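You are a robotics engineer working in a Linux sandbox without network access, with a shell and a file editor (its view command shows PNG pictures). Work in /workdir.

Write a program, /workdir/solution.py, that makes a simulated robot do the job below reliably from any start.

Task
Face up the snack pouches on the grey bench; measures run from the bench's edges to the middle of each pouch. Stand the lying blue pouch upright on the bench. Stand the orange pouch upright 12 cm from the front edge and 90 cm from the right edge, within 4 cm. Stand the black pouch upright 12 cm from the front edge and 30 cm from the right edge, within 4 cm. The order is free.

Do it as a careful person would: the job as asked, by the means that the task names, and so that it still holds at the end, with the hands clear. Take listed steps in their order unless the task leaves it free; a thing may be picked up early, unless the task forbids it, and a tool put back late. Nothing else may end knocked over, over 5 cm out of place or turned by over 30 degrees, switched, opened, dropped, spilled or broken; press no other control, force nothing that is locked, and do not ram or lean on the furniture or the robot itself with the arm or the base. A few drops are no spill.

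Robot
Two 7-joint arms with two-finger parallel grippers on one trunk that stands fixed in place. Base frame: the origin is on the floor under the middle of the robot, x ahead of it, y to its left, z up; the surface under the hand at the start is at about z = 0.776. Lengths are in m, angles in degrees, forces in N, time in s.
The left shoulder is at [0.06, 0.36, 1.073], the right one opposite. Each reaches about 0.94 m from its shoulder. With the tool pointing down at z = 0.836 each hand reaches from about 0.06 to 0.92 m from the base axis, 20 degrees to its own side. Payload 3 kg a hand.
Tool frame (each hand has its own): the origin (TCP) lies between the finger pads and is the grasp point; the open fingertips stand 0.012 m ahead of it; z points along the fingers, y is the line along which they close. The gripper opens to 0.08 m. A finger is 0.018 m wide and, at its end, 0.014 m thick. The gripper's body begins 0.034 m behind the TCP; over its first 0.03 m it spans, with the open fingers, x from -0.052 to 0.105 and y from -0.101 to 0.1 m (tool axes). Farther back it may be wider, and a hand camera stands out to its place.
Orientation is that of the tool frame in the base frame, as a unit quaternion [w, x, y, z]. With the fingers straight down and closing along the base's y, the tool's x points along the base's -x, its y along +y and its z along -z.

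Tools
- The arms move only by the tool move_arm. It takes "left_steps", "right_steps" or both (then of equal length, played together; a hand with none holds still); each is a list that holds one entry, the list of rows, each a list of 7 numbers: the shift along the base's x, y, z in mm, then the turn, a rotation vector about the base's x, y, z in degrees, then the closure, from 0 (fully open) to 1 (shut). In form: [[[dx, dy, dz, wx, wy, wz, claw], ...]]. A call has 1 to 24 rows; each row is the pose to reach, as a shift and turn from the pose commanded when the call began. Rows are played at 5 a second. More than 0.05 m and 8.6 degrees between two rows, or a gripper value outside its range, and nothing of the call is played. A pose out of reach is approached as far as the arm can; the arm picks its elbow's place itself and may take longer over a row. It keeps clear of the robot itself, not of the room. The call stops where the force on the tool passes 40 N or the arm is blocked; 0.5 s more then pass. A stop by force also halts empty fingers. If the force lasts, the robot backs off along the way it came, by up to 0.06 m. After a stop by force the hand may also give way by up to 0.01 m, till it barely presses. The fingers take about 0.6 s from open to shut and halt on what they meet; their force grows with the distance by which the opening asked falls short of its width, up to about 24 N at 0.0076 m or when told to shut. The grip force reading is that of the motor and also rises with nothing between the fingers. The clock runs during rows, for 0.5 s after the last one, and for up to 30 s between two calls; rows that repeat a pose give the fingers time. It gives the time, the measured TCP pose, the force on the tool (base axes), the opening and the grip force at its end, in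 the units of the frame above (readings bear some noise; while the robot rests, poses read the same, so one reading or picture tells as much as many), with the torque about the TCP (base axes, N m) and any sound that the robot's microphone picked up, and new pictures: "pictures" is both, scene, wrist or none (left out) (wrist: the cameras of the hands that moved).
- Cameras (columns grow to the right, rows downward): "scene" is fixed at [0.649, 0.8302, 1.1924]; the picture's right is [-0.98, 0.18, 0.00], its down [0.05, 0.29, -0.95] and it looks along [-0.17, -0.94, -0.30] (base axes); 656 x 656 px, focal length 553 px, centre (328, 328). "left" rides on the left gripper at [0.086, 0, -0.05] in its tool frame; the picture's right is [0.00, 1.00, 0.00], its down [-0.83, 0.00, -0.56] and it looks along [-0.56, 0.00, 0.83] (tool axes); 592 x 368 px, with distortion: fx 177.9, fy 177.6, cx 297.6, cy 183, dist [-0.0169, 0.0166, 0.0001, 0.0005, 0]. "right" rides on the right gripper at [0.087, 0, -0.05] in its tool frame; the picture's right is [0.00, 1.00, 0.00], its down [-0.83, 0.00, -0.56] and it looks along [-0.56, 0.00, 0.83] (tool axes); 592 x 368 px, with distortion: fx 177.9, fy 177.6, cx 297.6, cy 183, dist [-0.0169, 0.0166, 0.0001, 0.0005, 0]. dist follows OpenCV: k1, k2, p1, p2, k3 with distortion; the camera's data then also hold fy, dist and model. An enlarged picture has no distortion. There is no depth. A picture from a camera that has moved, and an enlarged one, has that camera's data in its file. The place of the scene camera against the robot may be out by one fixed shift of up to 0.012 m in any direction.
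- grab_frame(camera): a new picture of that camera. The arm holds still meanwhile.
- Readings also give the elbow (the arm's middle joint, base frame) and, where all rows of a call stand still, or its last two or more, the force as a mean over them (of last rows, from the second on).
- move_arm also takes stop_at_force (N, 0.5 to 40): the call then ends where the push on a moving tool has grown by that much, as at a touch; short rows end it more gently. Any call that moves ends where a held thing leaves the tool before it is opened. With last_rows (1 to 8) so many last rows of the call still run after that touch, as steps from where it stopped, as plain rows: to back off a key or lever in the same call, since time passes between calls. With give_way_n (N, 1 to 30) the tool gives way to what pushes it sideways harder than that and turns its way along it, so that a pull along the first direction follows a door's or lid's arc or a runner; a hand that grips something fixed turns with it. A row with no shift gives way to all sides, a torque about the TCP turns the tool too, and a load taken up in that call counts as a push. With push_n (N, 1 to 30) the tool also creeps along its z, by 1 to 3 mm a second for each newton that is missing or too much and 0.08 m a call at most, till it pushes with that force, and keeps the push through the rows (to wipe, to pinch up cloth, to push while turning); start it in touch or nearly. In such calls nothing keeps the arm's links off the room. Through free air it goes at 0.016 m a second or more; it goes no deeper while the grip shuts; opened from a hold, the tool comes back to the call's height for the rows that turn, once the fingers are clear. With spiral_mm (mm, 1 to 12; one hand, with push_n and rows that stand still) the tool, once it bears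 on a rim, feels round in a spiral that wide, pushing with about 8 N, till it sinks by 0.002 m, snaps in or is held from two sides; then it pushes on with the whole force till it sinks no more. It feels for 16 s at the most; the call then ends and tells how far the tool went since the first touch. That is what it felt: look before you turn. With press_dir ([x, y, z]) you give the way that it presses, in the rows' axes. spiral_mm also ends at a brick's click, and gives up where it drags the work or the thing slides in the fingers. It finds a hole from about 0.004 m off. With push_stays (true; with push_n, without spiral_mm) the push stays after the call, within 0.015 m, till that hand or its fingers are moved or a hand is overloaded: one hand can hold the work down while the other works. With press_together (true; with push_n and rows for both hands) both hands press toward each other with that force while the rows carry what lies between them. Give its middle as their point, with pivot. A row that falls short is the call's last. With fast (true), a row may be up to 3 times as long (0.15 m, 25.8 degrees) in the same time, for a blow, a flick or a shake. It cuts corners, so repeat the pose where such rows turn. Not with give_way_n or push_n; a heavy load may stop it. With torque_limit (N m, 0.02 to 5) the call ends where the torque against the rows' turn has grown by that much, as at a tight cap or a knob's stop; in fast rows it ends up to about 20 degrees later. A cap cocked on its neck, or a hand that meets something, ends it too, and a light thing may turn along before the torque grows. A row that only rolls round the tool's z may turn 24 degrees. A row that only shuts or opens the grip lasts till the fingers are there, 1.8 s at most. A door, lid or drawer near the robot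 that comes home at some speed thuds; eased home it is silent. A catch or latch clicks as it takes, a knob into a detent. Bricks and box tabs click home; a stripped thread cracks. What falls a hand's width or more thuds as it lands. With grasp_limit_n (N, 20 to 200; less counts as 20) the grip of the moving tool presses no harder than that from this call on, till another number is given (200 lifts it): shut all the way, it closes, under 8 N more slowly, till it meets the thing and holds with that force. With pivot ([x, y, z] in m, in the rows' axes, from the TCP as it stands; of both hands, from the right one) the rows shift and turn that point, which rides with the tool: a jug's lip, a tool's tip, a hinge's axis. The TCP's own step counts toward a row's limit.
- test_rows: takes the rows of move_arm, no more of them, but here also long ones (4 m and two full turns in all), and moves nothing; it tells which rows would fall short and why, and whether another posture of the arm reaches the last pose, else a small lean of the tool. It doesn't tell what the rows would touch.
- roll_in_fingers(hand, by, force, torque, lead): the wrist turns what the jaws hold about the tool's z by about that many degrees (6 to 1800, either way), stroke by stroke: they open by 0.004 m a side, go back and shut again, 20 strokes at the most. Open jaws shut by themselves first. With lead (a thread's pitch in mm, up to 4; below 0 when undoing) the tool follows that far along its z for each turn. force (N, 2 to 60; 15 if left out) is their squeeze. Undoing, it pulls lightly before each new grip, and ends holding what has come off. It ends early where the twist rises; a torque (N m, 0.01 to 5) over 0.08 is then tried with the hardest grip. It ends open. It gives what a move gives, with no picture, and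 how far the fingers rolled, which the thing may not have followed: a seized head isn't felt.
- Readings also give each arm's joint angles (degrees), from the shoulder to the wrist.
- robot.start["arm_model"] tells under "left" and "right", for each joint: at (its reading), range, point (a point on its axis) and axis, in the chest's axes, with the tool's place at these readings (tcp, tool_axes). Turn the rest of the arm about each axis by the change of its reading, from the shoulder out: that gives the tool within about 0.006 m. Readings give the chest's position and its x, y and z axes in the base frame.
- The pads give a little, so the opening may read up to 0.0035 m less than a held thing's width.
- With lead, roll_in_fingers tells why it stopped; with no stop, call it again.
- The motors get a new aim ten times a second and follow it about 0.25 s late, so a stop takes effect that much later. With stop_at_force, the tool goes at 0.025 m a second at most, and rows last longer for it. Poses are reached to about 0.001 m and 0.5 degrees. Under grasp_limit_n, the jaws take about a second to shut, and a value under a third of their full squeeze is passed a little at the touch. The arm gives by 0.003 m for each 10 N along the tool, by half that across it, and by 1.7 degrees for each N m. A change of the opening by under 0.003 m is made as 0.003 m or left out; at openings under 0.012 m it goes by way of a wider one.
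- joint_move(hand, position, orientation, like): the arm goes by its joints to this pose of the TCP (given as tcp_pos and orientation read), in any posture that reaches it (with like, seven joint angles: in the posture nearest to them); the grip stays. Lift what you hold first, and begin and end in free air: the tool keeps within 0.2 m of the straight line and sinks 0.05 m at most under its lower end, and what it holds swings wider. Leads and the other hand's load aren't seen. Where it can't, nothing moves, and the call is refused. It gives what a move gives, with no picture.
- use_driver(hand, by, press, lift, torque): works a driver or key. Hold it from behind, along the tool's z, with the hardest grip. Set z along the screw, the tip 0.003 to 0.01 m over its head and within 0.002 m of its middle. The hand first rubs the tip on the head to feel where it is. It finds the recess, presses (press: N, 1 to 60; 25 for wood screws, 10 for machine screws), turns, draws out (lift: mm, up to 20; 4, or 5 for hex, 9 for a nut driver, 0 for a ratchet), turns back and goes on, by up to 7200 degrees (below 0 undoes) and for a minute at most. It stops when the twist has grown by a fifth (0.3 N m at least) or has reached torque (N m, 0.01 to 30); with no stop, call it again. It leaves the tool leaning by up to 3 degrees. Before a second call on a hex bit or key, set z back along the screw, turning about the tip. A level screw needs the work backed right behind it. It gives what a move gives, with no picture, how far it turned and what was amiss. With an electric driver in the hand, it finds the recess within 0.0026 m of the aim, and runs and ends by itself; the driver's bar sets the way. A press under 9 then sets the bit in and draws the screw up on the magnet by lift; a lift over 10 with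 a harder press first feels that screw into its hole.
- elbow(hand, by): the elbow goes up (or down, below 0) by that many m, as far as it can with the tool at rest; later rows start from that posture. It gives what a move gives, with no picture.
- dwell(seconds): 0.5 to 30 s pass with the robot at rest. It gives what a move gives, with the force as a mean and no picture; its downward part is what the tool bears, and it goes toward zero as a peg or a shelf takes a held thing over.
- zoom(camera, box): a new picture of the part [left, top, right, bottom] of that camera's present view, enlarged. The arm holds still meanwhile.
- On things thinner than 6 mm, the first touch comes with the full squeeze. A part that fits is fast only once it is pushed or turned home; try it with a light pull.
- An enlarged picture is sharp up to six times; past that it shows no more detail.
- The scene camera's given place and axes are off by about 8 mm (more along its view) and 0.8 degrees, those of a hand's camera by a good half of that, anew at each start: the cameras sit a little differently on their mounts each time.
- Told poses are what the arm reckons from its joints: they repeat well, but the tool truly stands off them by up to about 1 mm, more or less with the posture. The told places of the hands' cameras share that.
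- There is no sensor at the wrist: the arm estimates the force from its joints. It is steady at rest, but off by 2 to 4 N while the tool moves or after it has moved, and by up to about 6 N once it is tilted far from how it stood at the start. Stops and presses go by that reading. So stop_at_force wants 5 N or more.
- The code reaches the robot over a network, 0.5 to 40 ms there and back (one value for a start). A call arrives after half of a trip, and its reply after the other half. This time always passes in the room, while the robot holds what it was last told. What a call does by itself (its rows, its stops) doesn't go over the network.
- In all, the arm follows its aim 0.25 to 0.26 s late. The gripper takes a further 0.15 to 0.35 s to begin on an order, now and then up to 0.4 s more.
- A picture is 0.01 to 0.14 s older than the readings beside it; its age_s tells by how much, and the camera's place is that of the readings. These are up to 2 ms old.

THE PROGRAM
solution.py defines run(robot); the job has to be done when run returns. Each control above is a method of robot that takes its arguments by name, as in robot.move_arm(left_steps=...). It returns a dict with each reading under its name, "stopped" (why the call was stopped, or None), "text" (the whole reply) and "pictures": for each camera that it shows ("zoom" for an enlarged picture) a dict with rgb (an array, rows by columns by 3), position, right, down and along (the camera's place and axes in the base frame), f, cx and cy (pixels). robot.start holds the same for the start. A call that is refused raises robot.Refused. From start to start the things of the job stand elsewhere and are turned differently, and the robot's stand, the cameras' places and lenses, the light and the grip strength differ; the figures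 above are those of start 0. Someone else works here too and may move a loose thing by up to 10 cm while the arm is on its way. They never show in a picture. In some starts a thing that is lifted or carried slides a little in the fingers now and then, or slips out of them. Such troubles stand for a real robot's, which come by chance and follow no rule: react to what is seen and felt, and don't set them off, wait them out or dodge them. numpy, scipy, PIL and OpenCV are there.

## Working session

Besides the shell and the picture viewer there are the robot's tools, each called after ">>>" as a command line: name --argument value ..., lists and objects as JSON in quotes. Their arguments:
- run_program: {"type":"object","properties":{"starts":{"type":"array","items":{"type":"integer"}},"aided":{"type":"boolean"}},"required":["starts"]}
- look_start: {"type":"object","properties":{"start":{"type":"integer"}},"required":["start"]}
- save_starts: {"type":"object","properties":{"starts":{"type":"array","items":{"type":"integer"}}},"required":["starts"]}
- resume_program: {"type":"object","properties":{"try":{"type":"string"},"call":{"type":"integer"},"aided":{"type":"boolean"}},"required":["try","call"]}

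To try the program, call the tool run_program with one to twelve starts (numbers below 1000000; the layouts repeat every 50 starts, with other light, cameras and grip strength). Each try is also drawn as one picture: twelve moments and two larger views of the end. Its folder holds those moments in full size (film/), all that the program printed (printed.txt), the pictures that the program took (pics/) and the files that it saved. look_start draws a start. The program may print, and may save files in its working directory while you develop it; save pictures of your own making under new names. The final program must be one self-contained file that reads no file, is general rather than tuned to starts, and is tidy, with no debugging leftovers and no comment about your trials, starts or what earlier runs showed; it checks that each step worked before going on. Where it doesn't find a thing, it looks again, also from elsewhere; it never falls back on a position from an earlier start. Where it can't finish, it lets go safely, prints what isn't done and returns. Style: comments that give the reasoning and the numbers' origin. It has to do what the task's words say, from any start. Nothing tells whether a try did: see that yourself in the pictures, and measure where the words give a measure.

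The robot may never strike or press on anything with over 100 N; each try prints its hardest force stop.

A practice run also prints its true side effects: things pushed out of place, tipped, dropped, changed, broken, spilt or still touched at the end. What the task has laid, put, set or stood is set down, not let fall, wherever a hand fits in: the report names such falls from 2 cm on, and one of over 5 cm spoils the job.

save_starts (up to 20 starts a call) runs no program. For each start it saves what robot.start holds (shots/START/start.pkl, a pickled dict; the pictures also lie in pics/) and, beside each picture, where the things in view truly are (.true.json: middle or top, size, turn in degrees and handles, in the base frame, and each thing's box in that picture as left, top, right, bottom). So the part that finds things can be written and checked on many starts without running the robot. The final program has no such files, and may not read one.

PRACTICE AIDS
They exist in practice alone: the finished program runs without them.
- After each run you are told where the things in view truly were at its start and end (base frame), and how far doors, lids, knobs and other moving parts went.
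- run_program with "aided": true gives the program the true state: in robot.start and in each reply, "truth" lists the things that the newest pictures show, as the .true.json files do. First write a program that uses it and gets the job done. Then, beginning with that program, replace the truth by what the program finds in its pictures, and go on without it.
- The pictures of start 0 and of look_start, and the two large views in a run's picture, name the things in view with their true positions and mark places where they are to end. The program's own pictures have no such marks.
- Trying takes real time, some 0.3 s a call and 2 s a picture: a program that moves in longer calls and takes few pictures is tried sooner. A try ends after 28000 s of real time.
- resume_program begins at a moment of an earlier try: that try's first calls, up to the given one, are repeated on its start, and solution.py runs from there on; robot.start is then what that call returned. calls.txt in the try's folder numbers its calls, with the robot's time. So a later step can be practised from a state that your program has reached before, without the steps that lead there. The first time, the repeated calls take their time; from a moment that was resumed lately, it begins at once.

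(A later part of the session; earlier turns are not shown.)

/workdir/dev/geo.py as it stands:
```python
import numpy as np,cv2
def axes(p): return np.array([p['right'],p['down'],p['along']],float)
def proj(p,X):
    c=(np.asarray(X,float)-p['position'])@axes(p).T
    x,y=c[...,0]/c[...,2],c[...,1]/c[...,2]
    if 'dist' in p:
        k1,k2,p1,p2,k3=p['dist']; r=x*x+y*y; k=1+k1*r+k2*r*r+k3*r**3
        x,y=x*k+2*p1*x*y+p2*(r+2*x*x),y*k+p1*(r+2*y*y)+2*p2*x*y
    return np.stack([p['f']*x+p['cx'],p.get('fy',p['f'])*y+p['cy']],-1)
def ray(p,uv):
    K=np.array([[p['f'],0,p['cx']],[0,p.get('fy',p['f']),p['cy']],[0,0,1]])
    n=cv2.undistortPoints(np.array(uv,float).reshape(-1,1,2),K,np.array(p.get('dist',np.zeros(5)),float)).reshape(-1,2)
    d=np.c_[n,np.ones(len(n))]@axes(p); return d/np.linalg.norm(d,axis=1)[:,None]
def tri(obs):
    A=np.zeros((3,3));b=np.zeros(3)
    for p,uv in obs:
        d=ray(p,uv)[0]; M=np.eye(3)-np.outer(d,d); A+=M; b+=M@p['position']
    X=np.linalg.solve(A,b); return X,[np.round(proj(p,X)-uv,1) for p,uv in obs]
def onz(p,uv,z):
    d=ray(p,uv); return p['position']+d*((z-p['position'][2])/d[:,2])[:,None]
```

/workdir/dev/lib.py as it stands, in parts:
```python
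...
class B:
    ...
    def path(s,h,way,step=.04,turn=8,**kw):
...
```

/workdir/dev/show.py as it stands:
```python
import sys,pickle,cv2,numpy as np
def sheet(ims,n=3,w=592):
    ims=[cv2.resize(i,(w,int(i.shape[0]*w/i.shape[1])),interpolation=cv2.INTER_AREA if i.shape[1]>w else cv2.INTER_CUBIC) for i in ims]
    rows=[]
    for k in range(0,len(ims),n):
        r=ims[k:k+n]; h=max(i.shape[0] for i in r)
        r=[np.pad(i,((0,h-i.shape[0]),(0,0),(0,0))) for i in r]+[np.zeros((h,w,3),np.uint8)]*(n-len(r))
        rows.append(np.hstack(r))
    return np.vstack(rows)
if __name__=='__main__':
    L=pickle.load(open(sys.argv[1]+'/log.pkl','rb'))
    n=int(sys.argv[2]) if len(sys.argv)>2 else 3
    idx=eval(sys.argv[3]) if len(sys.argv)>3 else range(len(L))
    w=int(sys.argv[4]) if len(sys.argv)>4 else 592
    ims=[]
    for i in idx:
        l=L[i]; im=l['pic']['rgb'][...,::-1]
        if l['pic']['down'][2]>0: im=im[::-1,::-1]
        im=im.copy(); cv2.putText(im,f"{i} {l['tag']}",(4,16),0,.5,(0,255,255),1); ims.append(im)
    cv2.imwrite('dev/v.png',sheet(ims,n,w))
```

View /workdir/dev/v.png

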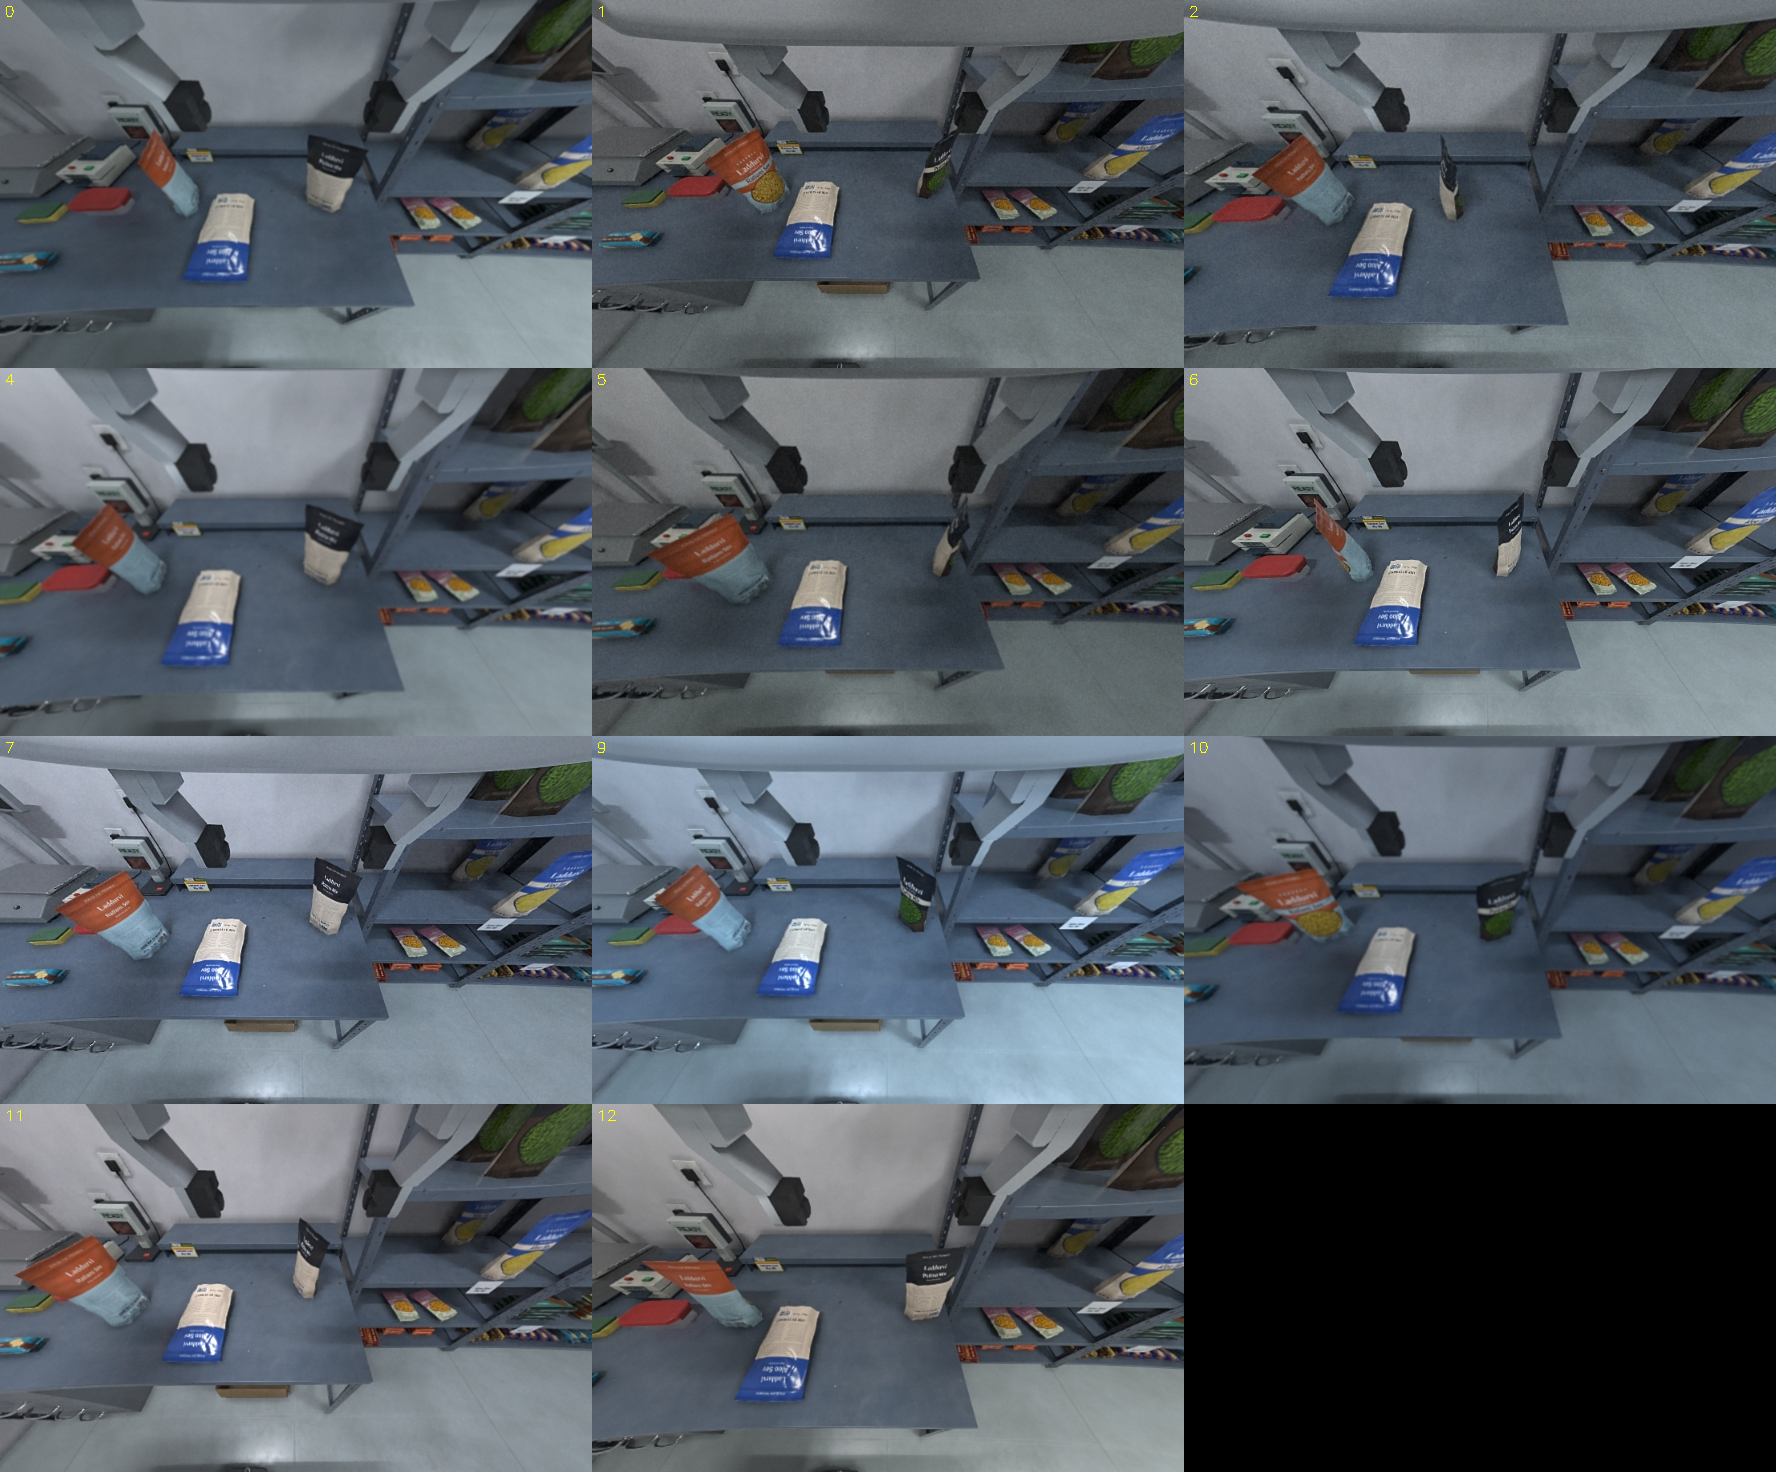

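```bash
cd /workdir; cat > dev/pm.py <<'E'
import numpy as np, cv2, pickle, sys
sys.path.insert(0,'/workdir/dev')
from geo import *
from scipy.spatial.transform import Rotation as Rot
Z=.776; H=.283
HS=[0,.02,.05,.08,.12,.175,.223,.26,.283]
AS=[.065,.076,.074,.074,.077,.085,.090,.0925,.0925]
BS=[.036,.037,.038,.038,.034,.026,.014,.002,.001]
def surf(h,s,side,shape):
    a=np.interp(h,HS,AS); b=np.interp(h,HS,BS); t=side*b*(1-s*s)**.8
    if shape=='standing': return np.stack([t,s*a,h],-1)      # front faces +x
    sg=1 if shape=='face up' else -1                          # top points to +x
    return np.stack([h-H/2,s*a,b+.004+sg*t],-1)
def model(shape,nh,ns):
    h,s,side=[v.ravel() for v in np.meshgrid((np.arange(nh)+.5)*H/nh,(np.arange(ns)+.5)*2/ns-1,[1,-1])]
    dh,ds=H/nh/2,.999/ns
    P=surf(h,s,side,shape)
    N=np.cross(surf(h+dh,s,side,shape)-surf(h-dh,s,side,shape),surf(h,s+ds,side,shape)-surf(h,s-ds,side,shape))
    out=P-surf(h,s,0*side,shape); N*=np.sign((N*out).sum(1))[:,None]
    u=s*np.interp(h,HS,AS)
    zone=np.where(h>.175,0,np.where(side<0,1,np.where(h>.15,1,np.where(np.hypot(u,h-.085)<.06,2,np.where(h>.122,0,3)))))
    return P,N,zone,(h,s,side)
def place(P,N,x,y,a):
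    R=Rot.from_euler('z',a,degrees=True).as_matrix()
    return P@R.T+[x,y,Z],N@R.T
NAMES={'aloo':'blue','ratlami':'orange','pudina':'black'}
def dataset():
    for s in [0,1,2,3,4,5,6,7,9,10,11,12]:
        L=pickle.load(open(f'/workdir/runs/011_start{s}/log.pkl','rb'))
        T={}
        for l in L[:2]:
            for t in l['truth']:
                k=t['name'].split()[0]
                if k in NAMES:
                    T[NAMES[k]]=('standing',*t['centre'][:2],t['yaw']-90) if t['tilt']<45 else ('face down',*t['centre'][:2],t['yaw']-90)
        yield s,L,T,(T['blue'][1]-.199,T['blue'][2]-.57)
def benchcol(p,xe,yr):
    g=np.stack(np.meshgrid(np.arange(.02,.5,.01)+xe,np.arange(.02,1.2,.01)+yr,[Z]),-1).reshape(-1,3)
    ok=(g-p['position'])@np.array(p['along'])>.05
    uv=proj(p,g[ok]); ok=(uv[:,0]>0)&(uv[:,0]<591)&(uv[:,1]>0)&(uv[:,1]<245); uv=uv[ok].astype(int)
    return np.median(p['rgb'][uv[:,1],uv[:,0]],0)
E
cat > dev/t5.py <<'E'
from pm import *
from show import sheet
ims=[]
for s,L,T,(xe,yr) in dataset():
    print(s,[benchcol(l['pic'],xe,yr).astype(int).tolist() for l in L])
    if s in(3,10):
      for l in L[:5]:
        p=l['pic']; im=cv2.resize(p['rgb'][...,::-1],None,fx=2,fy=2,interpolation=cv2.INTER_CUBIC)
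        for n,(sh,x,y,a) in T.items():
            P,N,z,_=model(sh,28,12); P,N=place(P,N,x,y,a)
            v=(((p['position']-P)*N).sum(1)>0)&((P-p['position'])@np.array(p['along'])>.02)
            for uv,k in zip(proj(p,P[v]),z[v]):
                if np.abs(uv).max()<2000: cv2.circle(im,tuple((uv*2+.5).astype(int)),1,[(255,255,0),(0,0,255),(255,0,255),(0,255,0)][k],-1)
        ims.append(im[::-1,::-1].copy())
cv2.imwrite('/workdir/dev/v.png',sheet([ims[i] for i in (0,2,3,4,6,7)],2,950))
E
cd dev; python3 t5.py
```

```text
0 [[65, 78, 94], [66, 77, 90], [64, 73, 87], [70, 83, 98], [69, 82, 100], [58, 69, 83]]
1 [[70, 80, 89], [68, 74, 84], [74, 82, 92], [66, 75, 86], [65, 73, 87], [72, 81, 91]]
2 [[77, 90, 105], [70, 80, 94], [72, 79, 91], [72, 83, 95], [72, 83, 104], [73, 83, 98]]
3 [[66, 73, 83], [70, 74, 80], [76, 82, 93], [67, 73, 78], [68, 74, 83], [62, 68, 76]]
4 [[66, 76, 90], [76, 87, 103], [73, 80, 94], [75, 87, 103], [72, 84, 105], [67, 74, 87]]
5 [[69, 76, 86], [65, 73, 83], [70, 76, 85], [71, 81, 92], [71, 81, 93], [74, 80, 90]]
6 [[70, 80, 95], [76, 87, 103], [76, 85, 100], [71, 84, 97], [68, 80, 102], [71, 81, 95]]
7 [[92, 99, 116], [89, 103, 127], [85, 91, 107], [87, 103, 127], [87, 103, 130], [80, 85, 100]]
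9 [[62, 76, 94], [84, 105, 132], [65, 75, 94], [93, 117, 146], [82, 103, 133], [59, 71, 89]]
10 [[66, 81, 103], [64, 76, 93], [70, 84, 107], [77, 94, 117], [59, 73, 94], [71, 85, 106]]
11 [[72, 78, 92], [93, 103, 120], [74, 79, 93], [82, 92, 106], [77, 87, 106], [72, 77, 91]]
12 [[95, 105, 117], [79, 87, 99], [82, 86, 95], [82, 92, 104], [83, 93, 112], [89, 96, 107]]
```

View /workdir/dev/v.png

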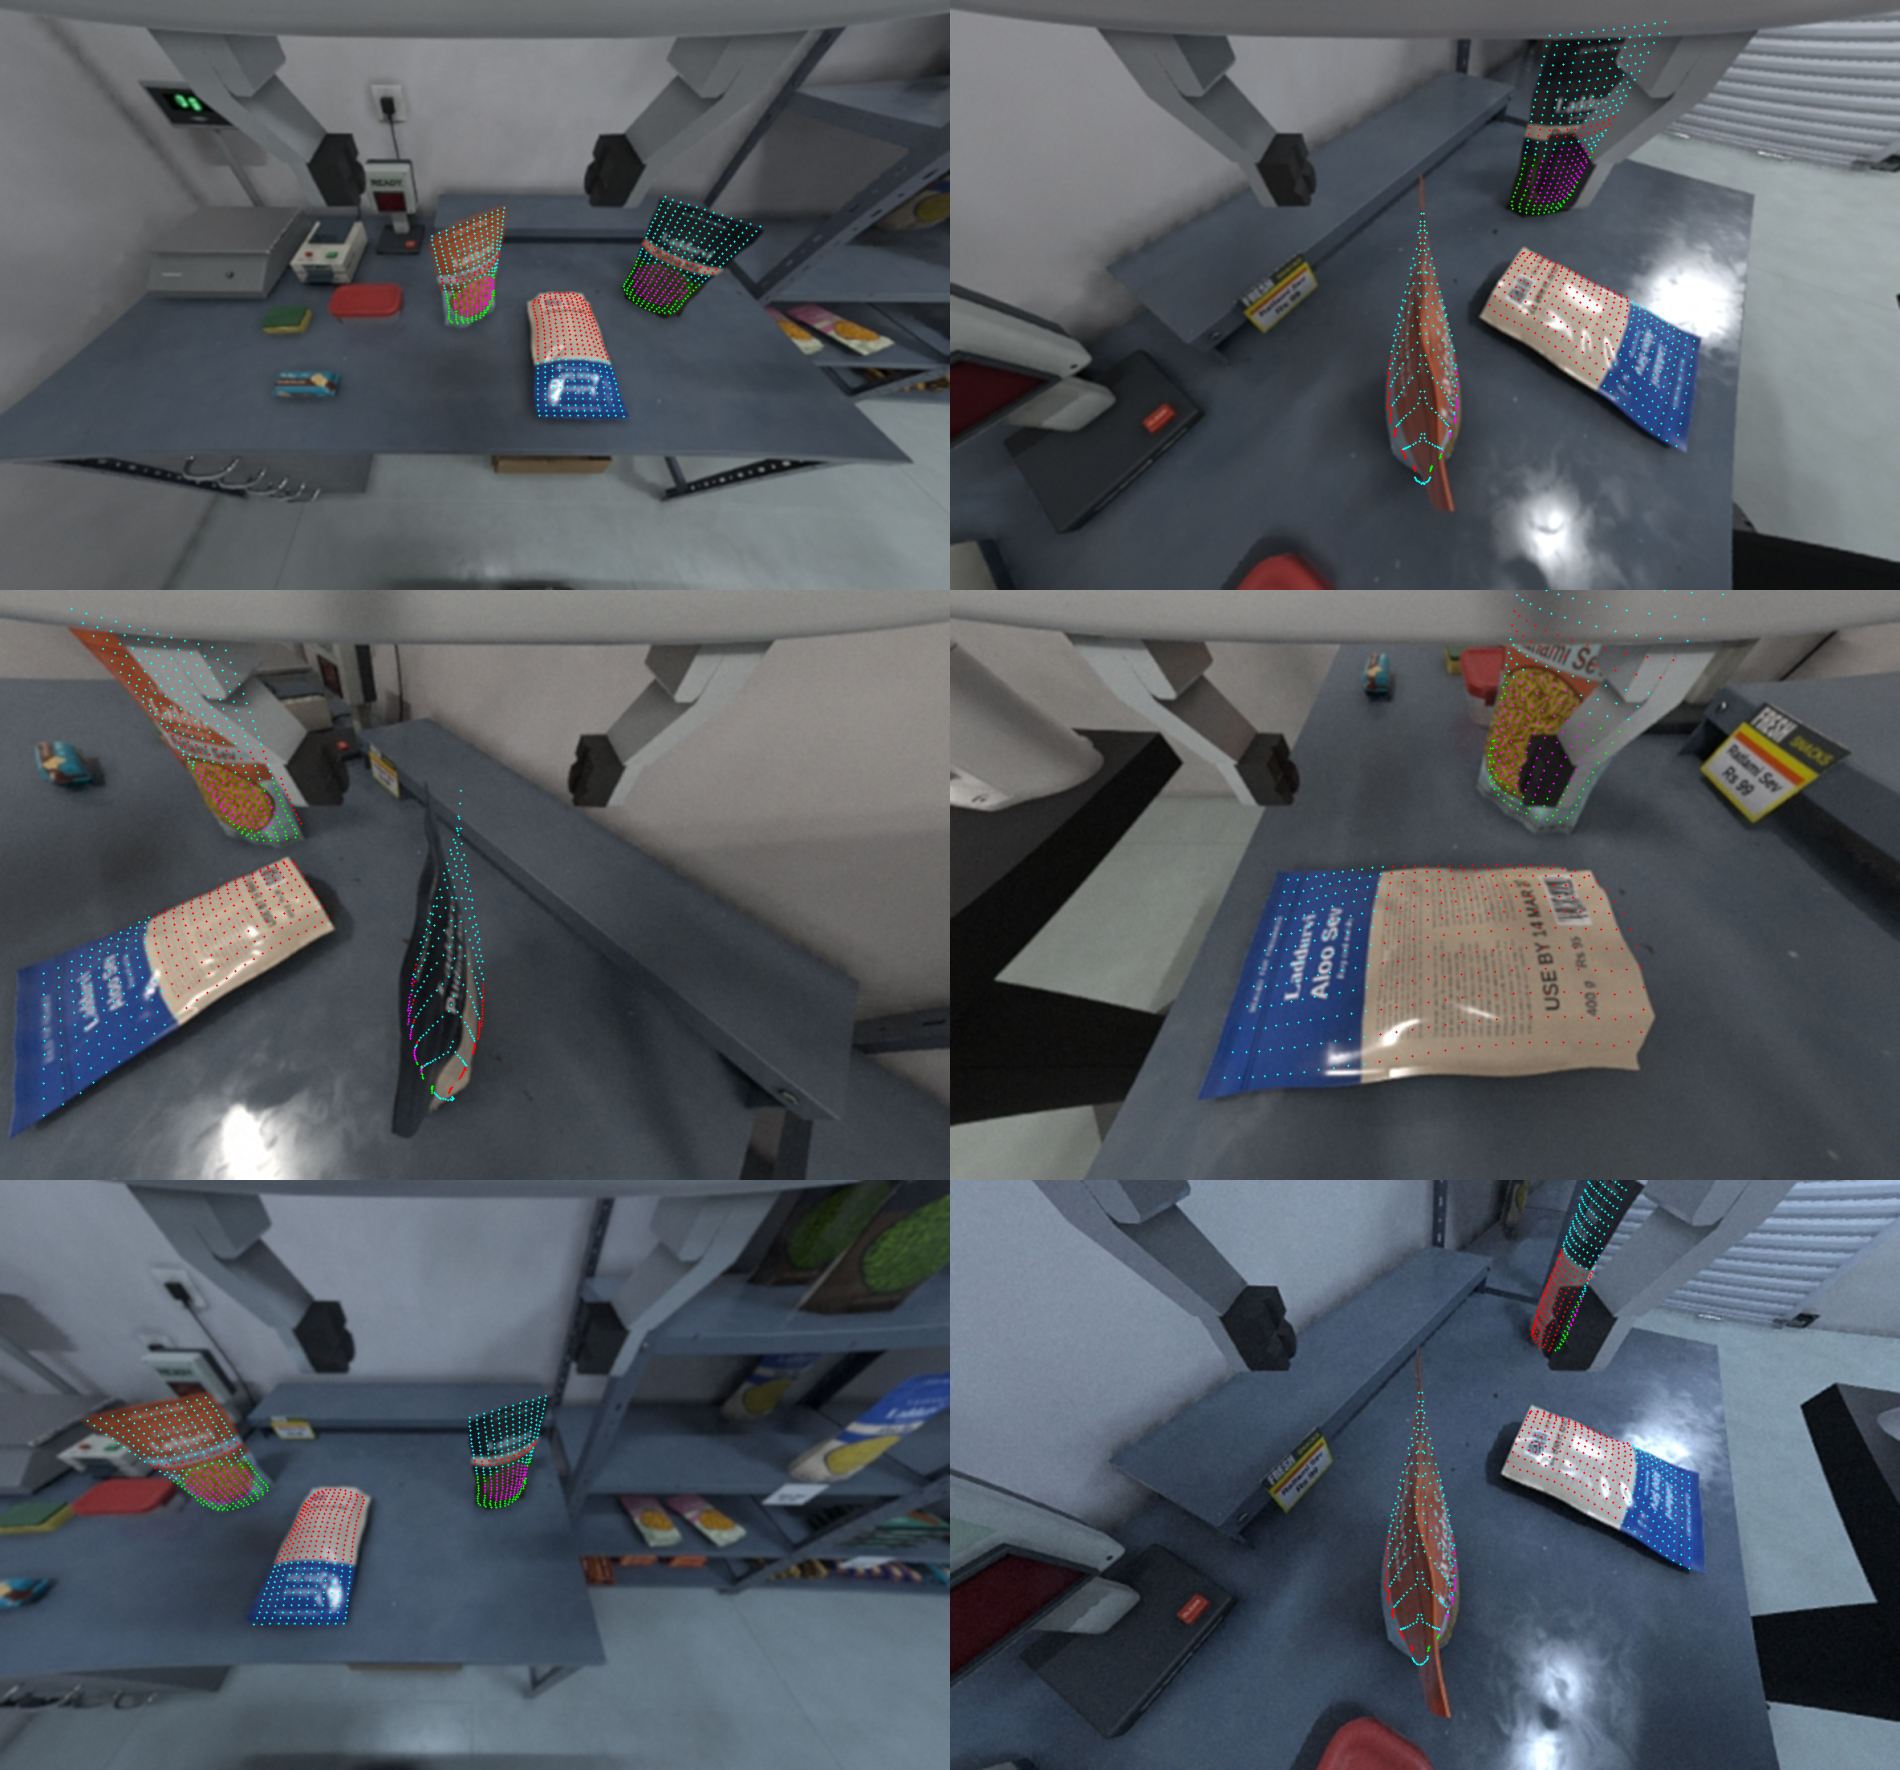

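```bash
cd /workdir/dev; cat > t6.py <<'E'
from pm import *
from collections import defaultdict
D=defaultdict(list)
def feat(rgb,bc):
    l=np.log((cv2.GaussianBlur(rgb.astype(np.float32),(0,0),1.0)+6)/(bc+6))
    return np.stack([l.mean(-1),l[...,0]-l[...,1],l[...,2]-l[...,1]],-1)
for s,L,T,(xe,yr) in dataset():
    for i,l in enumerate(L[:5]):
        p=l['pic']; F=feat(p['rgb'],benchcol(p,xe,yr))
        for n,(sh,x,y,a) in T.items():
            if i==2 and n!='orange' and n!='blue': continue
            if i==3 and n=='orange': continue
            if i==4 and n!='blue': continue
            P,N,z,(h,ss,side)=model(sh,56,24); P,N=place(P,N,x,y,a)
            d=p['position']-P; c=(d*N).sum(1)/np.linalg.norm(d,axis=1)/np.linalg.norm(N,axis=1)
            v=(c>.25)&(-d@np.array(p['along'])>.02)&(abs(ss)<.7)&(h>.012)&(h<.27)
            uv=np.round(proj(p,P[v])).astype(int); ok=(uv[:,0]>=0)&(uv[:,0]<592)&(uv[:,1]>=0)&(uv[:,1]<245)
            zz=z[v][ok]+4*((z[v][ok]==1)&(side[v][ok]>0)); f=F[uv[ok,1],uv[ok,0]]
            for k in range(6):
                if (zz==k).sum()>15: D[n,k].append((s,i,f[zz==k]))
for k in sorted(D):
    a=np.vstack([x[2] for x in D[k]]); m=np.array([np.median(x[2],0) for x in D[k]])
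    print(k,len(m),'med',np.median(a,0).round(2),'q16-84',((np.percentile(a,84,0)-np.percentile(a,16,0))/2).round(2),'range of medians',m.min(0).round(2),m.max(0).round(2))
import matplotlib; matplotlib.use('Agg'); import matplotlib.pyplot as plt
fig,ax=plt.subplots(3,3,figsize=(16,13))
for j,n in enumerate(('blue','orange','black')):
    for k in range(4):
        if (n,k) in D:
            a=np.vstack([x[2] for x in D[n,k]]); a=a[np.random.choice(len(a),1500)]
            for i,(u,v) in enumerate(((0,1),(0,2),(1,2))): ax[j,i].plot(a[:,u],a[:,v],'.',ms=2); ax[j,i].grid(True); ax[j,i].set_title(f'{n} {u}{v}')
plt.tight_layout(); plt.savefig('v.png',dpi=90)
E
python3 t6.py
```

```text
('black', 0) 26 med [-0.56  0.07 -0.06] q16-84 [0.36 0.04 0.04] range of medians [-0.84  0.01 -0.09] [-0.15  0.09  0.02]
('black', 1) 16 med [ 0.4   0.16 -0.21] q16-84 [0.15 0.01 0.02] range of medians [ 0.19  0.14 -0.21] [ 0.51  0.17 -0.18]
('black', 2) 9 med [-0.68 -0.18 -0.79] q16-84 [0.13 0.06 0.22] range of medians [-0.76 -0.2  -0.87] [-0.16 -0.06 -0.29]
('black', 3) 8 med [-0.82  0.1  -0.22] q16-84 [0.13 0.1  0.15] range of medians [-0.94 -0.07 -0.48] [-0.69  0.24 -0.08]
('black', 5) 8 med [ 0.09  0.14 -0.19] q16-84 [0.21 0.03 0.02] range of medians [-0.12  0.11 -0.2 ] [ 0.28  0.17 -0.17]
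('blue', 0) 53 med [ 0.06 -0.2   0.36] q16-84 [0.29 0.15 0.16] range of medians [-0.16 -0.33  0.27] [ 0.29 -0.09  0.47]
('blue', 1) 55 med [ 0.66  0.16 -0.21] q16-84 [0.16 0.03 0.03] range of medians [ 0.32  0.1  -0.29] [ 0.8   0.2  -0.18]
('orange', 0) 24 med [-0.03  0.63 -0.41] q16-84 [0.19 0.14 0.12] range of medians [-0.2   0.53 -0.49] [ 0.15  0.72 -0.25]
('orange', 1) 15 med [ 0.28 -0.07 -0.07] q16-84 [0.14 0.02 0.01] range of medians [ 0.21 -0.08 -0.08] [ 0.43 -0.06 -0.06]
('orange', 2) 9 med [-0.04  0.3  -0.91] q16-84 [0.12 0.02 0.17] range of medians [-0.34  0.28 -0.98] [ 0.07  0.32 -0.45]
('orange', 3) 7 med [ 0.06  0.04 -0.16] q16-84 [0.19 0.11 0.17] range of medians [-0.07 -0.03 -0.32] [ 0.18  0.13 -0.07]
('orange', 5) 8 med [ 0.32  0.18 -0.15] q16-84 [0.14 0.09 0.05] range of medians [ 0.06  0.14 -0.16] [ 0.41  0.19 -0.13]Traceback (most recent call last):
  File "/workdir/dev/t6.py", line 24, in <module>
    import matplotlib; matplotlib.use('Agg'); import matplotlib.pyplot as plt
    ^^^^^^^^^^^^^^^^^
ModuleNotFoundError: No module named 'matplotlib'
```

```bash
cd /workdir/dev; cat > see.py <<'E'
import itertools
from dataclasses import dataclass, replace
from functools import lru_cache

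import cv2
import numpy as np
from scipy.ndimage import gaussian_filter
from scipy.spatial.transform import Rotation

BENCH_Z = 0.776
HEIGHT = 0.283
LEVELS = [0, .02, .05, .08, .12, .175, .223, .26, .283]
HALF_WIDTH = [.065, .076, .074, .074, .077, .085, .090, .0925, .0925]
HALF_THICKNESS = [.036, .037, .038, .038, .034, .026, .014, .002, .001]
STANDING, FACE_DOWN, FACE_UP = "standing", "face down", "face up"

BEIGE = ((.50, .16, -.21), (.25, .035, .04))
PALE_BLUE = ((.27, -.07, -.07), (.18, .03, .03))
YELLOW = ((-.02, .30, -.90), (.22, .06, .20))
PRINTS = {
    "blue": (((-.05, -.27, .42), (.28, .12, .13)), BEIGE, YELLOW, BEIGE),
    "orange": (((-.05, .66, -.43), (.22, .14, .11)), PALE_BLUE, YELLOW, PALE_BLUE),
    "black": (((-.72, .07, -.06), (.25, .04, .045)), BEIGE,
              ((-.62, -.18, -.78), (.22, .08, .22)), ((-.82, .16, -.20), (.2, .10, .12))),
}


def wrap(angle):
    return (angle + 180) % 360 - 180


def skin(level, across, side, state):
    depth = side * np.interp(level, LEVELS, HALF_THICKNESS) * (1 - across ** 2) ** .8
    width = across * np.interp(level, LEVELS, HALF_WIDTH)
    if state == STANDING:
        return np.stack([depth, width, level], -1)
    middle = np.interp(level, LEVELS, HALF_THICKNESS) + .004
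    return np.stack([level - HEIGHT / 2, width, middle + (depth if state == FACE_UP else -depth)], -1)


@lru_cache(None)
def patches(state, rows):
    columns = rows // 2
    level, across, side = (v.ravel() for v in np.meshgrid(
        (np.arange(rows) + .5) * HEIGHT / rows, (np.arange(columns) + .5) * 2 / columns - 1, [1, -1]))
    up, over = HEIGHT / rows / 2, .999 / columns
    points = skin(level, across, side, state)
    normals = np.cross(skin(level + up, across, side, state) - skin(level - up, across, side, state),
                       skin(level, across + over, side, state) - skin(level, across - over, side, state))
    normals *= np.sign((normals * (points - skin(level, across, 0, state))).sum(1))[:, None]
    window = np.hypot(across * np.interp(level, LEVELS, HALF_WIDTH), level - .085) < .06
    zone = np.select([level > .175, (side < 0) | (level > .15), window, level > .122], [0, 1, 2, 0], 3)
    return points.astype(np.float32), normals.astype(np.float32), zone


@dataclass
class Pouch:
    colour: str
    state: str
    x: float
    y: float
    yaw: float
    fit: float = 0.
    weight: float = 0.


class View:
    def __init__(self, picture, tcp, turn, opening):
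        self.picture = picture
        self.position = np.array(picture["position"], np.float32)
        self.axes = np.array([picture["right"], picture["down"], picture["along"]], np.float32)
        rgb = cv2.GaussianBlur(picture["rgb"].astype(np.float32), (0, 0), 1.)
        self.shape = rgb.shape[:2]
        rays = self.rays()
        self.free = self.past_fingers(rays, tcp, turn, opening)
        ground = self.position + rays * ((BENCH_Z - self.position[2]) / np.minimum(rays[..., 2:], -1e-3))
        on_bench = self.free & (abs(ground[..., 0] - .68) < .2) & (abs(ground[..., 1]) < .45)
        light = np.log(rgb + 6)
        light -= self.commonest(light[on_bench])
        self.colours = np.stack([light.mean(-1), light[..., 0] - light[..., 1], light[..., 2] - light[..., 1]], -1)
        self.maps = {}
        self.bg = None

    @staticmethod
    def commonest(light):
        tint = light[:, 2] - light[:, 0]
        return np.median(light[(tint > .05) & (tint < .6)], 0)

    def rays(self):
        p = self.picture
        lens = np.array([[p["f"], 0, p["cx"]], [0, p.get("fy", p["f"]), p["cy"]], [0, 0, 1]])
        pixels = np.stack(np.meshgrid(np.arange(self.shape[1]), np.arange(self.shape[0])), -1).astype(np.float32)
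        flat = cv2.undistortPoints(pixels.reshape(-1, 1, 2), lens, np.array(p["dist"], float))
        return np.dstack([flat.reshape(pixels.shape), np.ones(self.shape)]) @ self.axes

    def past_fingers(self, rays, tcp, turn, opening):
        eye, rays = turn.inv().apply(self.position - tcp), rays @ turn.as_matrix()
        free = np.ones(self.shape, bool)
        for plane in (-.012, .012):
            hit = eye + rays * ((plane - eye[0]) / np.minimum(rays[..., :1], -1e-3))
            aside, behind = abs(hit[..., 1]) - opening / 2, .02 - hit[..., 2]
            free &= (behind < .045) & ~((behind > 0) & (aside > -.008) & (aside < .025 + behind))
        return free

    def project(self, x, y, z):
        p = self.picture
        x, y, z = x - self.position[0], y - self.position[1], z - self.position[2]
        right, down, along = (a[0] * x + a[1] * y + a[2] * z for a in self.axes)
        along = np.maximum(along, 1e-3)
        u, v = np.clip(right / along, -3, 3), np.clip(down / along, -3, 3)
        r2 = u * u + v * v
        k1, k2 = p["dist"][:2]
        bend = 1 + r2 * (k1 + k2 * r2)
        return ((p["f"] * u * bend + p["cx"]).astype(np.float32),
                (p.get("fy", p["f"]) * v * bend + p["cy"]).astype(np.float32))

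    def evidence(self, colour):
        if self.bg is None:
            cell = np.array([.1, .025, .025])
            index = np.clip(np.round(self.colours / cell).astype(int) + [25, 50, 50], 0, [50, 100, 100])
            flat = np.ravel_multi_index(np.moveaxis(index, -1, 0), (51, 101, 101))
            counts = np.bincount(flat[self.free], minlength=51 * 101 * 101).reshape(51, 101, 101)
            self.bg = gaussian_filter(counts / self.free.sum() / cell.prod(), .8).ravel()[flat] + .05
        if colour not in self.maps:
            maps = []
            for mean, spread in PRINTS[colour]:
                density = np.exp(-.5 * (((self.colours - mean) / spread) ** 2).sum(-1)) / (15.75 * np.prod(spread))
                maps.append((self.free * np.clip(np.log(density / self.bg + 1e-6) / 2, -1, 1)).astype(np.float32))
            self.maps[colour] = maps
        return self.maps[colour]


def match(views, colour, state, poses, rows):
    points, normals, zone = patches(state, rows)
    poses = np.asarray(poses, np.float32)
    cos, sin = np.cos(np.radians(poses[:, 2:])), np.sin(np.radians(poses[:, 2:]))
    total, weight = np.zeros(len(poses)), np.zeros(len(poses))
    for k in range(4):
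        (px, py, pz), (nx, ny, nz) = points[zone == k].T, normals[zone == k].T
        if not len(px):
            continue
        x, y, z = poses[:, :1] + cos * px - sin * py, poses[:, 1:2] + sin * px + cos * py, pz + np.float32(BENCH_Z)
        for view in views:
            dx, dy, dz = view.position[0] - x, view.position[1] - y, view.position[2] - z
            facing = (cos * nx - sin * ny) * dx + (sin * nx + cos * ny) * dy + nz * dz
            size = np.maximum(facing, 0) / (dx * dx + dy * dy + dz * dz) ** 1.5
            u, v = view.project(x, y, z)
            total += (size * cv2.remap(view.evidence(colour)[k], u, v, cv2.INTER_LINEAR)).sum(1)
            weight += (size * cv2.remap(view.free.astype(np.float32), u, v, cv2.INTER_NEAREST)).sum(1)
    return total, weight


NEIGHBOURS = np.array(list(itertools.product((0, -1, 1), repeat=3)))


def climb(views, colour, state, pose):
    for step, rows in ((.012, 16), (.006, 24), (.003, 40), (.0015, 40)):
        for _ in range(8):
            poses = pose + NEIGHBOURS * [step, step, step * 700]
            total, weight = match(views, colour, state, poses, rows)
            best = total.argmax()
            pose = poses[best]
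            if best == 0:
                break
    return Pouch(colour, state, pose[0], pose[1], wrap(pose[2]), total[best] / (weight[best] + 1e-6), total[best])


def search(views, colour, xs, ys, states=(STANDING, FACE_DOWN, FACE_UP)):
    grid = np.array(list(itertools.product(np.arange(*xs, .03), np.arange(*ys, .03), range(0, 360, 30))))
    found = []
    for state in states:
        total = np.concatenate([match(views, colour, state, part, 10)[0]
                                for part in np.array_split(grid, len(grid) // 2000 + 1)])
        for _ in range(4):
            pose = grid[total.argmax()]
            found.append(climb(views, colour, state, pose))
            total[(np.hypot(*(grid - pose)[:, :2].T) < .07) & (abs(wrap(grid[:, 2] - pose[2])) < 45)] = -np.inf
    return sorted(found, key=lambda pouch: -pouch.weight)
E
cat > t7.py <<'E'
import time,pickle,sys
from pm import dataset,Rot
from see import *
def view(l):
    h=l['cam']; r=l['read']; q=r[h+'_orientation']
    return View(l['pic'],np.array(r[h+'_tcp_pos']),Rot.from_quat([*q[1:],q[0]]),r[h+'_width'])
if __name__=='__main__':
  for s,L,T,(xe,yr) in dataset():
    t=time.time(); V=[view(l) for l in L[:2]]
    for n,(sh,x,y,a) in T.items():
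        f=search(V,n,(xe,xe+.56),(yr,yr+1.3)); p=f[0]
        alt=[q for q in f if q.state!=p.state or np.hypot(q.x-p.x,q.y-p.y)>.04 or abs(wrap(q.yaw-p.yaw))>30][0]
        print(f"{s:2d} {n:6s} {p.state==sh} dx {1e3*(p.x-x):5.0f} dy {1e3*(p.y-y):5.0f} da {wrap(p.yaw-a):5.0f} fit {p.fit:.2f} w {p.weight:.3f} | alt {alt.state} {alt.x-x:.2f} {alt.y-y:.2f} {wrap(alt.yaw-a):.0f} fit {alt.fit:.2f} w {alt.weight:.3f}")
  print(time.time()-t)
E
python3 t7.py
```

```text
 0 blue   True dx    -1 dy     2 da     0 fit 0.60 w 0.109 | alt face down 0.11 0.00 178 fit 0.39 w 0.044
 0 orange True dx    -1 dy    -1 da    -1 fit 0.62 w 0.052 | alt standing -0.01 -0.00 -179 fit 0.22 w 0.019
 0 black  True dx     8 dy    -3 da     2 fit 0.81 w 0.106 | alt face down -0.05 0.36 27 fit 0.39 w 0.044
 1 blue   True dx     5 dy    -6 da     1 fit 0.69 w 0.115 | alt face down 0.11 -0.00 -179 fit 0.47 w 0.047
 1 orange True dx     8 dy    -3 da     0 fit 0.41 w 0.039 | alt standing 0.00 -0.00 -172 fit -0.04 w -0.003
 1 black  False dx   -56 dy   462 da   138 fit 0.47 w 0.047 | alt standing 0.01 -0.00 1 fit 0.52 w 0.027
 2 blue   True dx     6 dy    -2 da     0 fit 0.68 w 0.130 | alt face down 0.11 -0.00 -180 fit 0.42 w 0.053
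 2 orange True dx    -2 dy    -7 da     1 fit 0.68 w 0.058 | alt standing -0.00 -0.01 -175 fit 0.25 w 0.020
 2 black  True dx     8 dy    -4 da     0 fit 0.66 w 0.063 | alt face down -0.07 0.22 71 fit 0.42 w 0.053
 3 blue   True dx    -7 dy     0 da    -1 fit 0.67 w 0.113 | alt face down 0.10 0.00 -180 fit 0.48 w 0.048
 3 orange True dx    -4 dy     1 da     1 fit 0.46 w 0.060 | alt standing -0.01 0.00 -177 fit -0.01 w -0.002
 3 black  True dx    -8 dy     1 da     0 fit 0.60 w 0.068 | alt face down -0.08 0.27 -139 fit 0.48 w 0.048
 4 blue   True dx    -1 dy     5 da    -1 fit 0.62 w 0.121 | alt face down 0.11 0.00 -180 fit 0.39 w 0.050
 4 orange True dx    -5 dy     4 da     0 fit 0.63 w 0.049 | alt standing -0.01 0.00 -177 fit 0.19 w 0.015
 4 black  True dx    10 dy    -3 da     2 fit 0.76 w 0.104 | alt face down -0.07 0.39 37 fit 0.39 w 0.050
 5 blue   True dx    -1 dy    -3 da     0 fit 0.62 w 0.112 | alt face down 0.11 -0.00 180 fit 0.38 w 0.044
 5 orange True dx    -2 dy     1 da     2 fit 0.75 w 0.094 | alt standing -0.00 0.00 -177 fit 0.29 w 0.036
 5 black  False dx   -71 dy   469 da   108 fit 0.38 w 0.044 | alt standing 0.00 -0.00 -0 fit 0.62 w 0.035
 6 blue   True dx     2 dy     0 da     0 fit 0.65 w 0.117 | alt face down 0.11 0.00 -179 fit 0.44 w 0.049
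 6 orange True dx     2 dy     2 da     2 fit 0.59 w 0.049 | alt standing 0.00 0.00 -179 fit 0.16 w 0.013
 6 black  False dx   -74 dy   401 da   -53 fit 0.44 w 0.049 | alt standing -0.00 0.01 0 fit 0.58 w 0.037
 7 blue   True dx     2 dy    -1 da    -1 fit 0.70 w 0.117 | alt face down 0.11 -0.00 -180 fit 0.48 w 0.048
 7 orange True dx     2 dy    -3 da    -1 fit 0.76 w 0.082 | alt standing 0.00 -0.00 -177 fit 0.30 w 0.031
 7 black  True dx     9 dy    -4 da     2 fit 0.79 w 0.090 | alt face down -0.07 0.41 46 fit 0.48 w 0.048
 9 blue   True dx    -3 dy    -8 da     0 fit 0.68 w 0.114 | alt face down 0.10 -0.01 -179 fit 0.47 w 0.047
 9 orange True dx    -2 dy   -11 da     0 fit 0.66 w 0.049 | alt standing 0.00 -0.01 -173 fit 0.27 w 0.018
 9 black  True dx    -6 dy   -10 da     1 fit 0.57 w 0.063 | alt face down -0.09 0.43 -126 fit 0.47 w 0.047
10 blue   True dx     0 dy    -0 da     0 fit 0.67 w 0.121 | alt face down 0.11 -0.00 -178 fit 0.46 w 0.051
10 orange True dx     3 dy     0 da     1 fit 0.42 w 0.056 | alt face up 0.05 0.02 176 fit 0.01 w 0.001
10 black  False dx   -72 dy   401 da   157 fit 0.46 w 0.051 | alt face down -0.12 0.45 -120 fit 0.37 w 0.051
11 blue   True dx     3 dy    -2 da     0 fit 0.73 w 0.121 | alt face down 0.11 0.00 -178 fit 0.47 w 0.046
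11 orange True dx    -5 dy    -7 da     1 fit 0.75 w 0.077 | alt standing 0.01 0.00 -129 fit 0.31 w 0.020
11 black  True dx    11 dy    -4 da     2 fit 0.78 w 0.072 | alt face down -0.08 0.38 67 fit 0.47 w 0.046
12 blue   True dx     3 dy     9 da    -1 fit 0.66 w 0.126 | alt face down 0.11 0.01 -180 fit 0.39 w 0.050
12 orange True dx     1 dy     6 da     2 fit 0.71 w 0.095 | alt standing 0.00 0.01 -179 fit 0.25 w 0.033
12 black  True dx    12 dy     4 da    -2 fit 0.70 w 0.075 | alt face down -0.06 0.49 -10 fit 0.39 w 0.050
10.100635528564453
```

```bash
cd /workdir/dev; python3 - <<'E'
s=open('see.py').read()
s=s.replace("""    return total, weight


NEIGH""","""        if k == 0:
            top = total.copy()
    return np.minimum(total, 5 * top), weight


NEIGH""")
s+='''

def edge(view, axis, span, along):
    """Where the bench ends toward low values of that axis."""
    cell = .002
    across, along = np.arange(*span, cell), np.arange(*along, .005)
    best = (-np.inf, None)
    for slope in np.arange(-.03, .031, .005):
        a = across[:, None] + slope * (along - along.mean())
        b = np.broadcast_to(along, a.shape)
        u, v = view.project(*((a, b) if axis == 0 else (b, a)), BENCH_Z)
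        seen = cv2.remap(view.free.astype(np.float32), u, v, cv2.INTER_NEAREST) > 0
        colours = cv2.remap(view.colours.astype(np.float32), u, v, cv2.INTER_LINEAR) / [.25, .04, .04]
        step = np.linalg.norm(colours[8:] - colours[:-8], axis=-1)
        benchlike = np.linalg.norm(colours[8:], axis=-1) < 2.2
        strength = (np.tanh(step / 2) * benchlike * seen[8:] * seen[:-8]).mean(1)
        k = strength.argmax()
        if strength[k] > best[0]:
            lo = max(k - 5, 0)
            peak = strength[lo:k + 6]
            peak = np.maximum(peak - .6 * strength[k], 0)
            others = np.r_[strength[:max(k - 12, 0)], strength[k + 12:]].max()
            best = (strength[k], across[4 + lo:][:len(peak)] @ peak / peak.sum(), slope, others)
    return best
'''
open('see.py','w').write(s)
E
cat > t8.py <<'E'
from t7 import *
for s,L,T,(xe,yr) in dataset():
    V=[view(l) for l in L]
    o=[]
    for v,ax,sp,al,t in((V[0],0,(.2,.65),(-.1,.5),xe),(V[1],0,(.2,.65),(-.42,.1),xe),(V[1],1,(-.85,-.25),(xe+.01,xe+.3),yr),(V[4],0,(xe-.05,xe+.05),(yr+.45,yr+.7),xe)):
        e=edge(v,ax,sp,al); o.append(f"{1e3*(e[1]-t):5.1f} ({e[0]:.2f}/{e[3]:.2f} {e[2]:6.3f})")
    print(s,round(xe,2),*o)
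E
python3 t8.py; python3 t7.py | grep black
```

```text
0 0.4   0.8 (0.95/0.26 -0.010) -10.5 (0.92/0.22  0.000)   5.0 (0.70/0.32 -0.030)  -3.1 (0.97/0.24  0.005)
1 0.45  -1.9 (0.92/0.25 -0.015)   5.0 (0.93/0.33  0.000)   6.2 (0.72/0.29  0.025)  13.5 (0.95/0.22 -0.015)
2 0.35   6.9 (0.92/0.24  0.005)  -1.4 (0.92/0.29  0.005)   1.8 (0.79/0.28 -0.025)   5.5 (0.96/0.32  0.020)
3 0.45  -5.1 (0.92/0.22  0.000) -10.4 (0.93/0.24 -0.005)  13.8 (0.66/0.30  0.000)  -0.7 (0.95/0.32  0.020)
4 0.35  -2.6 (0.93/0.23 -0.010)  -1.7 (0.92/0.22 -0.005)   2.2 (0.76/0.23  0.000)  -1.1 (0.96/0.33  0.000)
5 0.4  -3.7 (0.93/0.33 -0.005)  -1.3 (0.93/0.32 -0.005)   8.5 (0.76/0.30  0.030)  -1.6 (0.95/0.34 -0.025)
6 0.4  -4.2 (0.92/0.26 -0.005)   0.7 (0.94/0.24 -0.005)   2.3 (0.73/0.24 -0.005)   0.9 (0.96/0.26  0.005)
7 0.45   0.4 (0.91/0.23 -0.005)  -3.0 (0.93/0.24  0.005)   8.5 (0.69/0.24 -0.015)   8.2 (0.95/0.20 -0.015)
9 0.45  -6.9 (0.91/0.30  0.005)   0.9 (0.92/0.17  0.000)  -0.1 (0.68/0.26 -0.015)   7.0 (0.95/0.33 -0.010)
10 0.4 -11.4 (0.92/0.31 -0.005)  -0.1 (0.92/0.21  0.005)   5.3 (0.71/0.22 -0.015)  -2.9 (0.96/0.31  0.010)
11 0.45   2.4 (0.91/0.25 -0.005)   2.8 (0.92/0.20 -0.020)   1.6 (0.70/0.21 -0.005)  -1.2 (0.95/0.35 -0.030)
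12 0.35   5.2 (0.93/0.23  0.000)  -0.3 (0.93/0.18  0.000)   1.6 (0.78/0.23 -0.010)  -1.4 (0.97/0.25  0.020)
 0 black  True dx     8 dy    -3 da     2 fit 0.81 w 0.106 | alt face down 0.12 -0.12 -18 fit 0.20 w 0.010
 1 black  True dx     8 dy    -6 da     1 fit 0.52 w 0.027 | alt face down 0.20 1.17 -145 fit 0.03 w 0.001
 2 black  True dx     8 dy    -4 da     0 fit 0.66 w 0.063 | alt face down 0.18 0.93 146 fit 0.03 w 0.001
 3 black  True dx    -8 dy     1 da     0 fit 0.60 w 0.068 | alt face down 0.19 0.96 -68 fit 0.11 w 0.003
 4 black  True dx    10 dy    -3 da     2 fit 0.76 w 0.104 | alt face down 0.11 -0.09 -13 fit 0.38 w 0.022
 5 black  True dx     4 dy    -4 da    -0 fit 0.62 w 0.035 | alt standing 0.02 -0.01 154 fit 0.00 w 0.000
 6 black  True dx    -2 dy     6 da     0 fit 0.58 w 0.037 | alt face down 0.20 1.13 18 fit -0.08 w -0.002
 7 black  True dx     9 dy    -4 da     2 fit 0.79 w 0.090 | alt face down 0.13 -0.05 -17 fit 0.31 w 0.014
 9 black  True dx    -6 dy   -10 da     1 fit 0.57 w 0.063 | alt face down 0.15 1.13 -46 fit 0.01 w 0.000
10 black  True dx     2 dy    -5 da     1 fit 0.49 w 0.046 | alt face down 0.16 1.12 -118 fit 0.15 w 0.004
11 black  True dx    11 dy    -4 da     2 fit 0.78 w 0.072 | alt standing 0.02 -0.01 96 fit 0.23 w 0.019
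12 black  True dx    12 dy     4 da    -2 fit 0.70 w 0.075 | alt standing 0.04 -0.04 -94 fit 0.21 w 0.019
```

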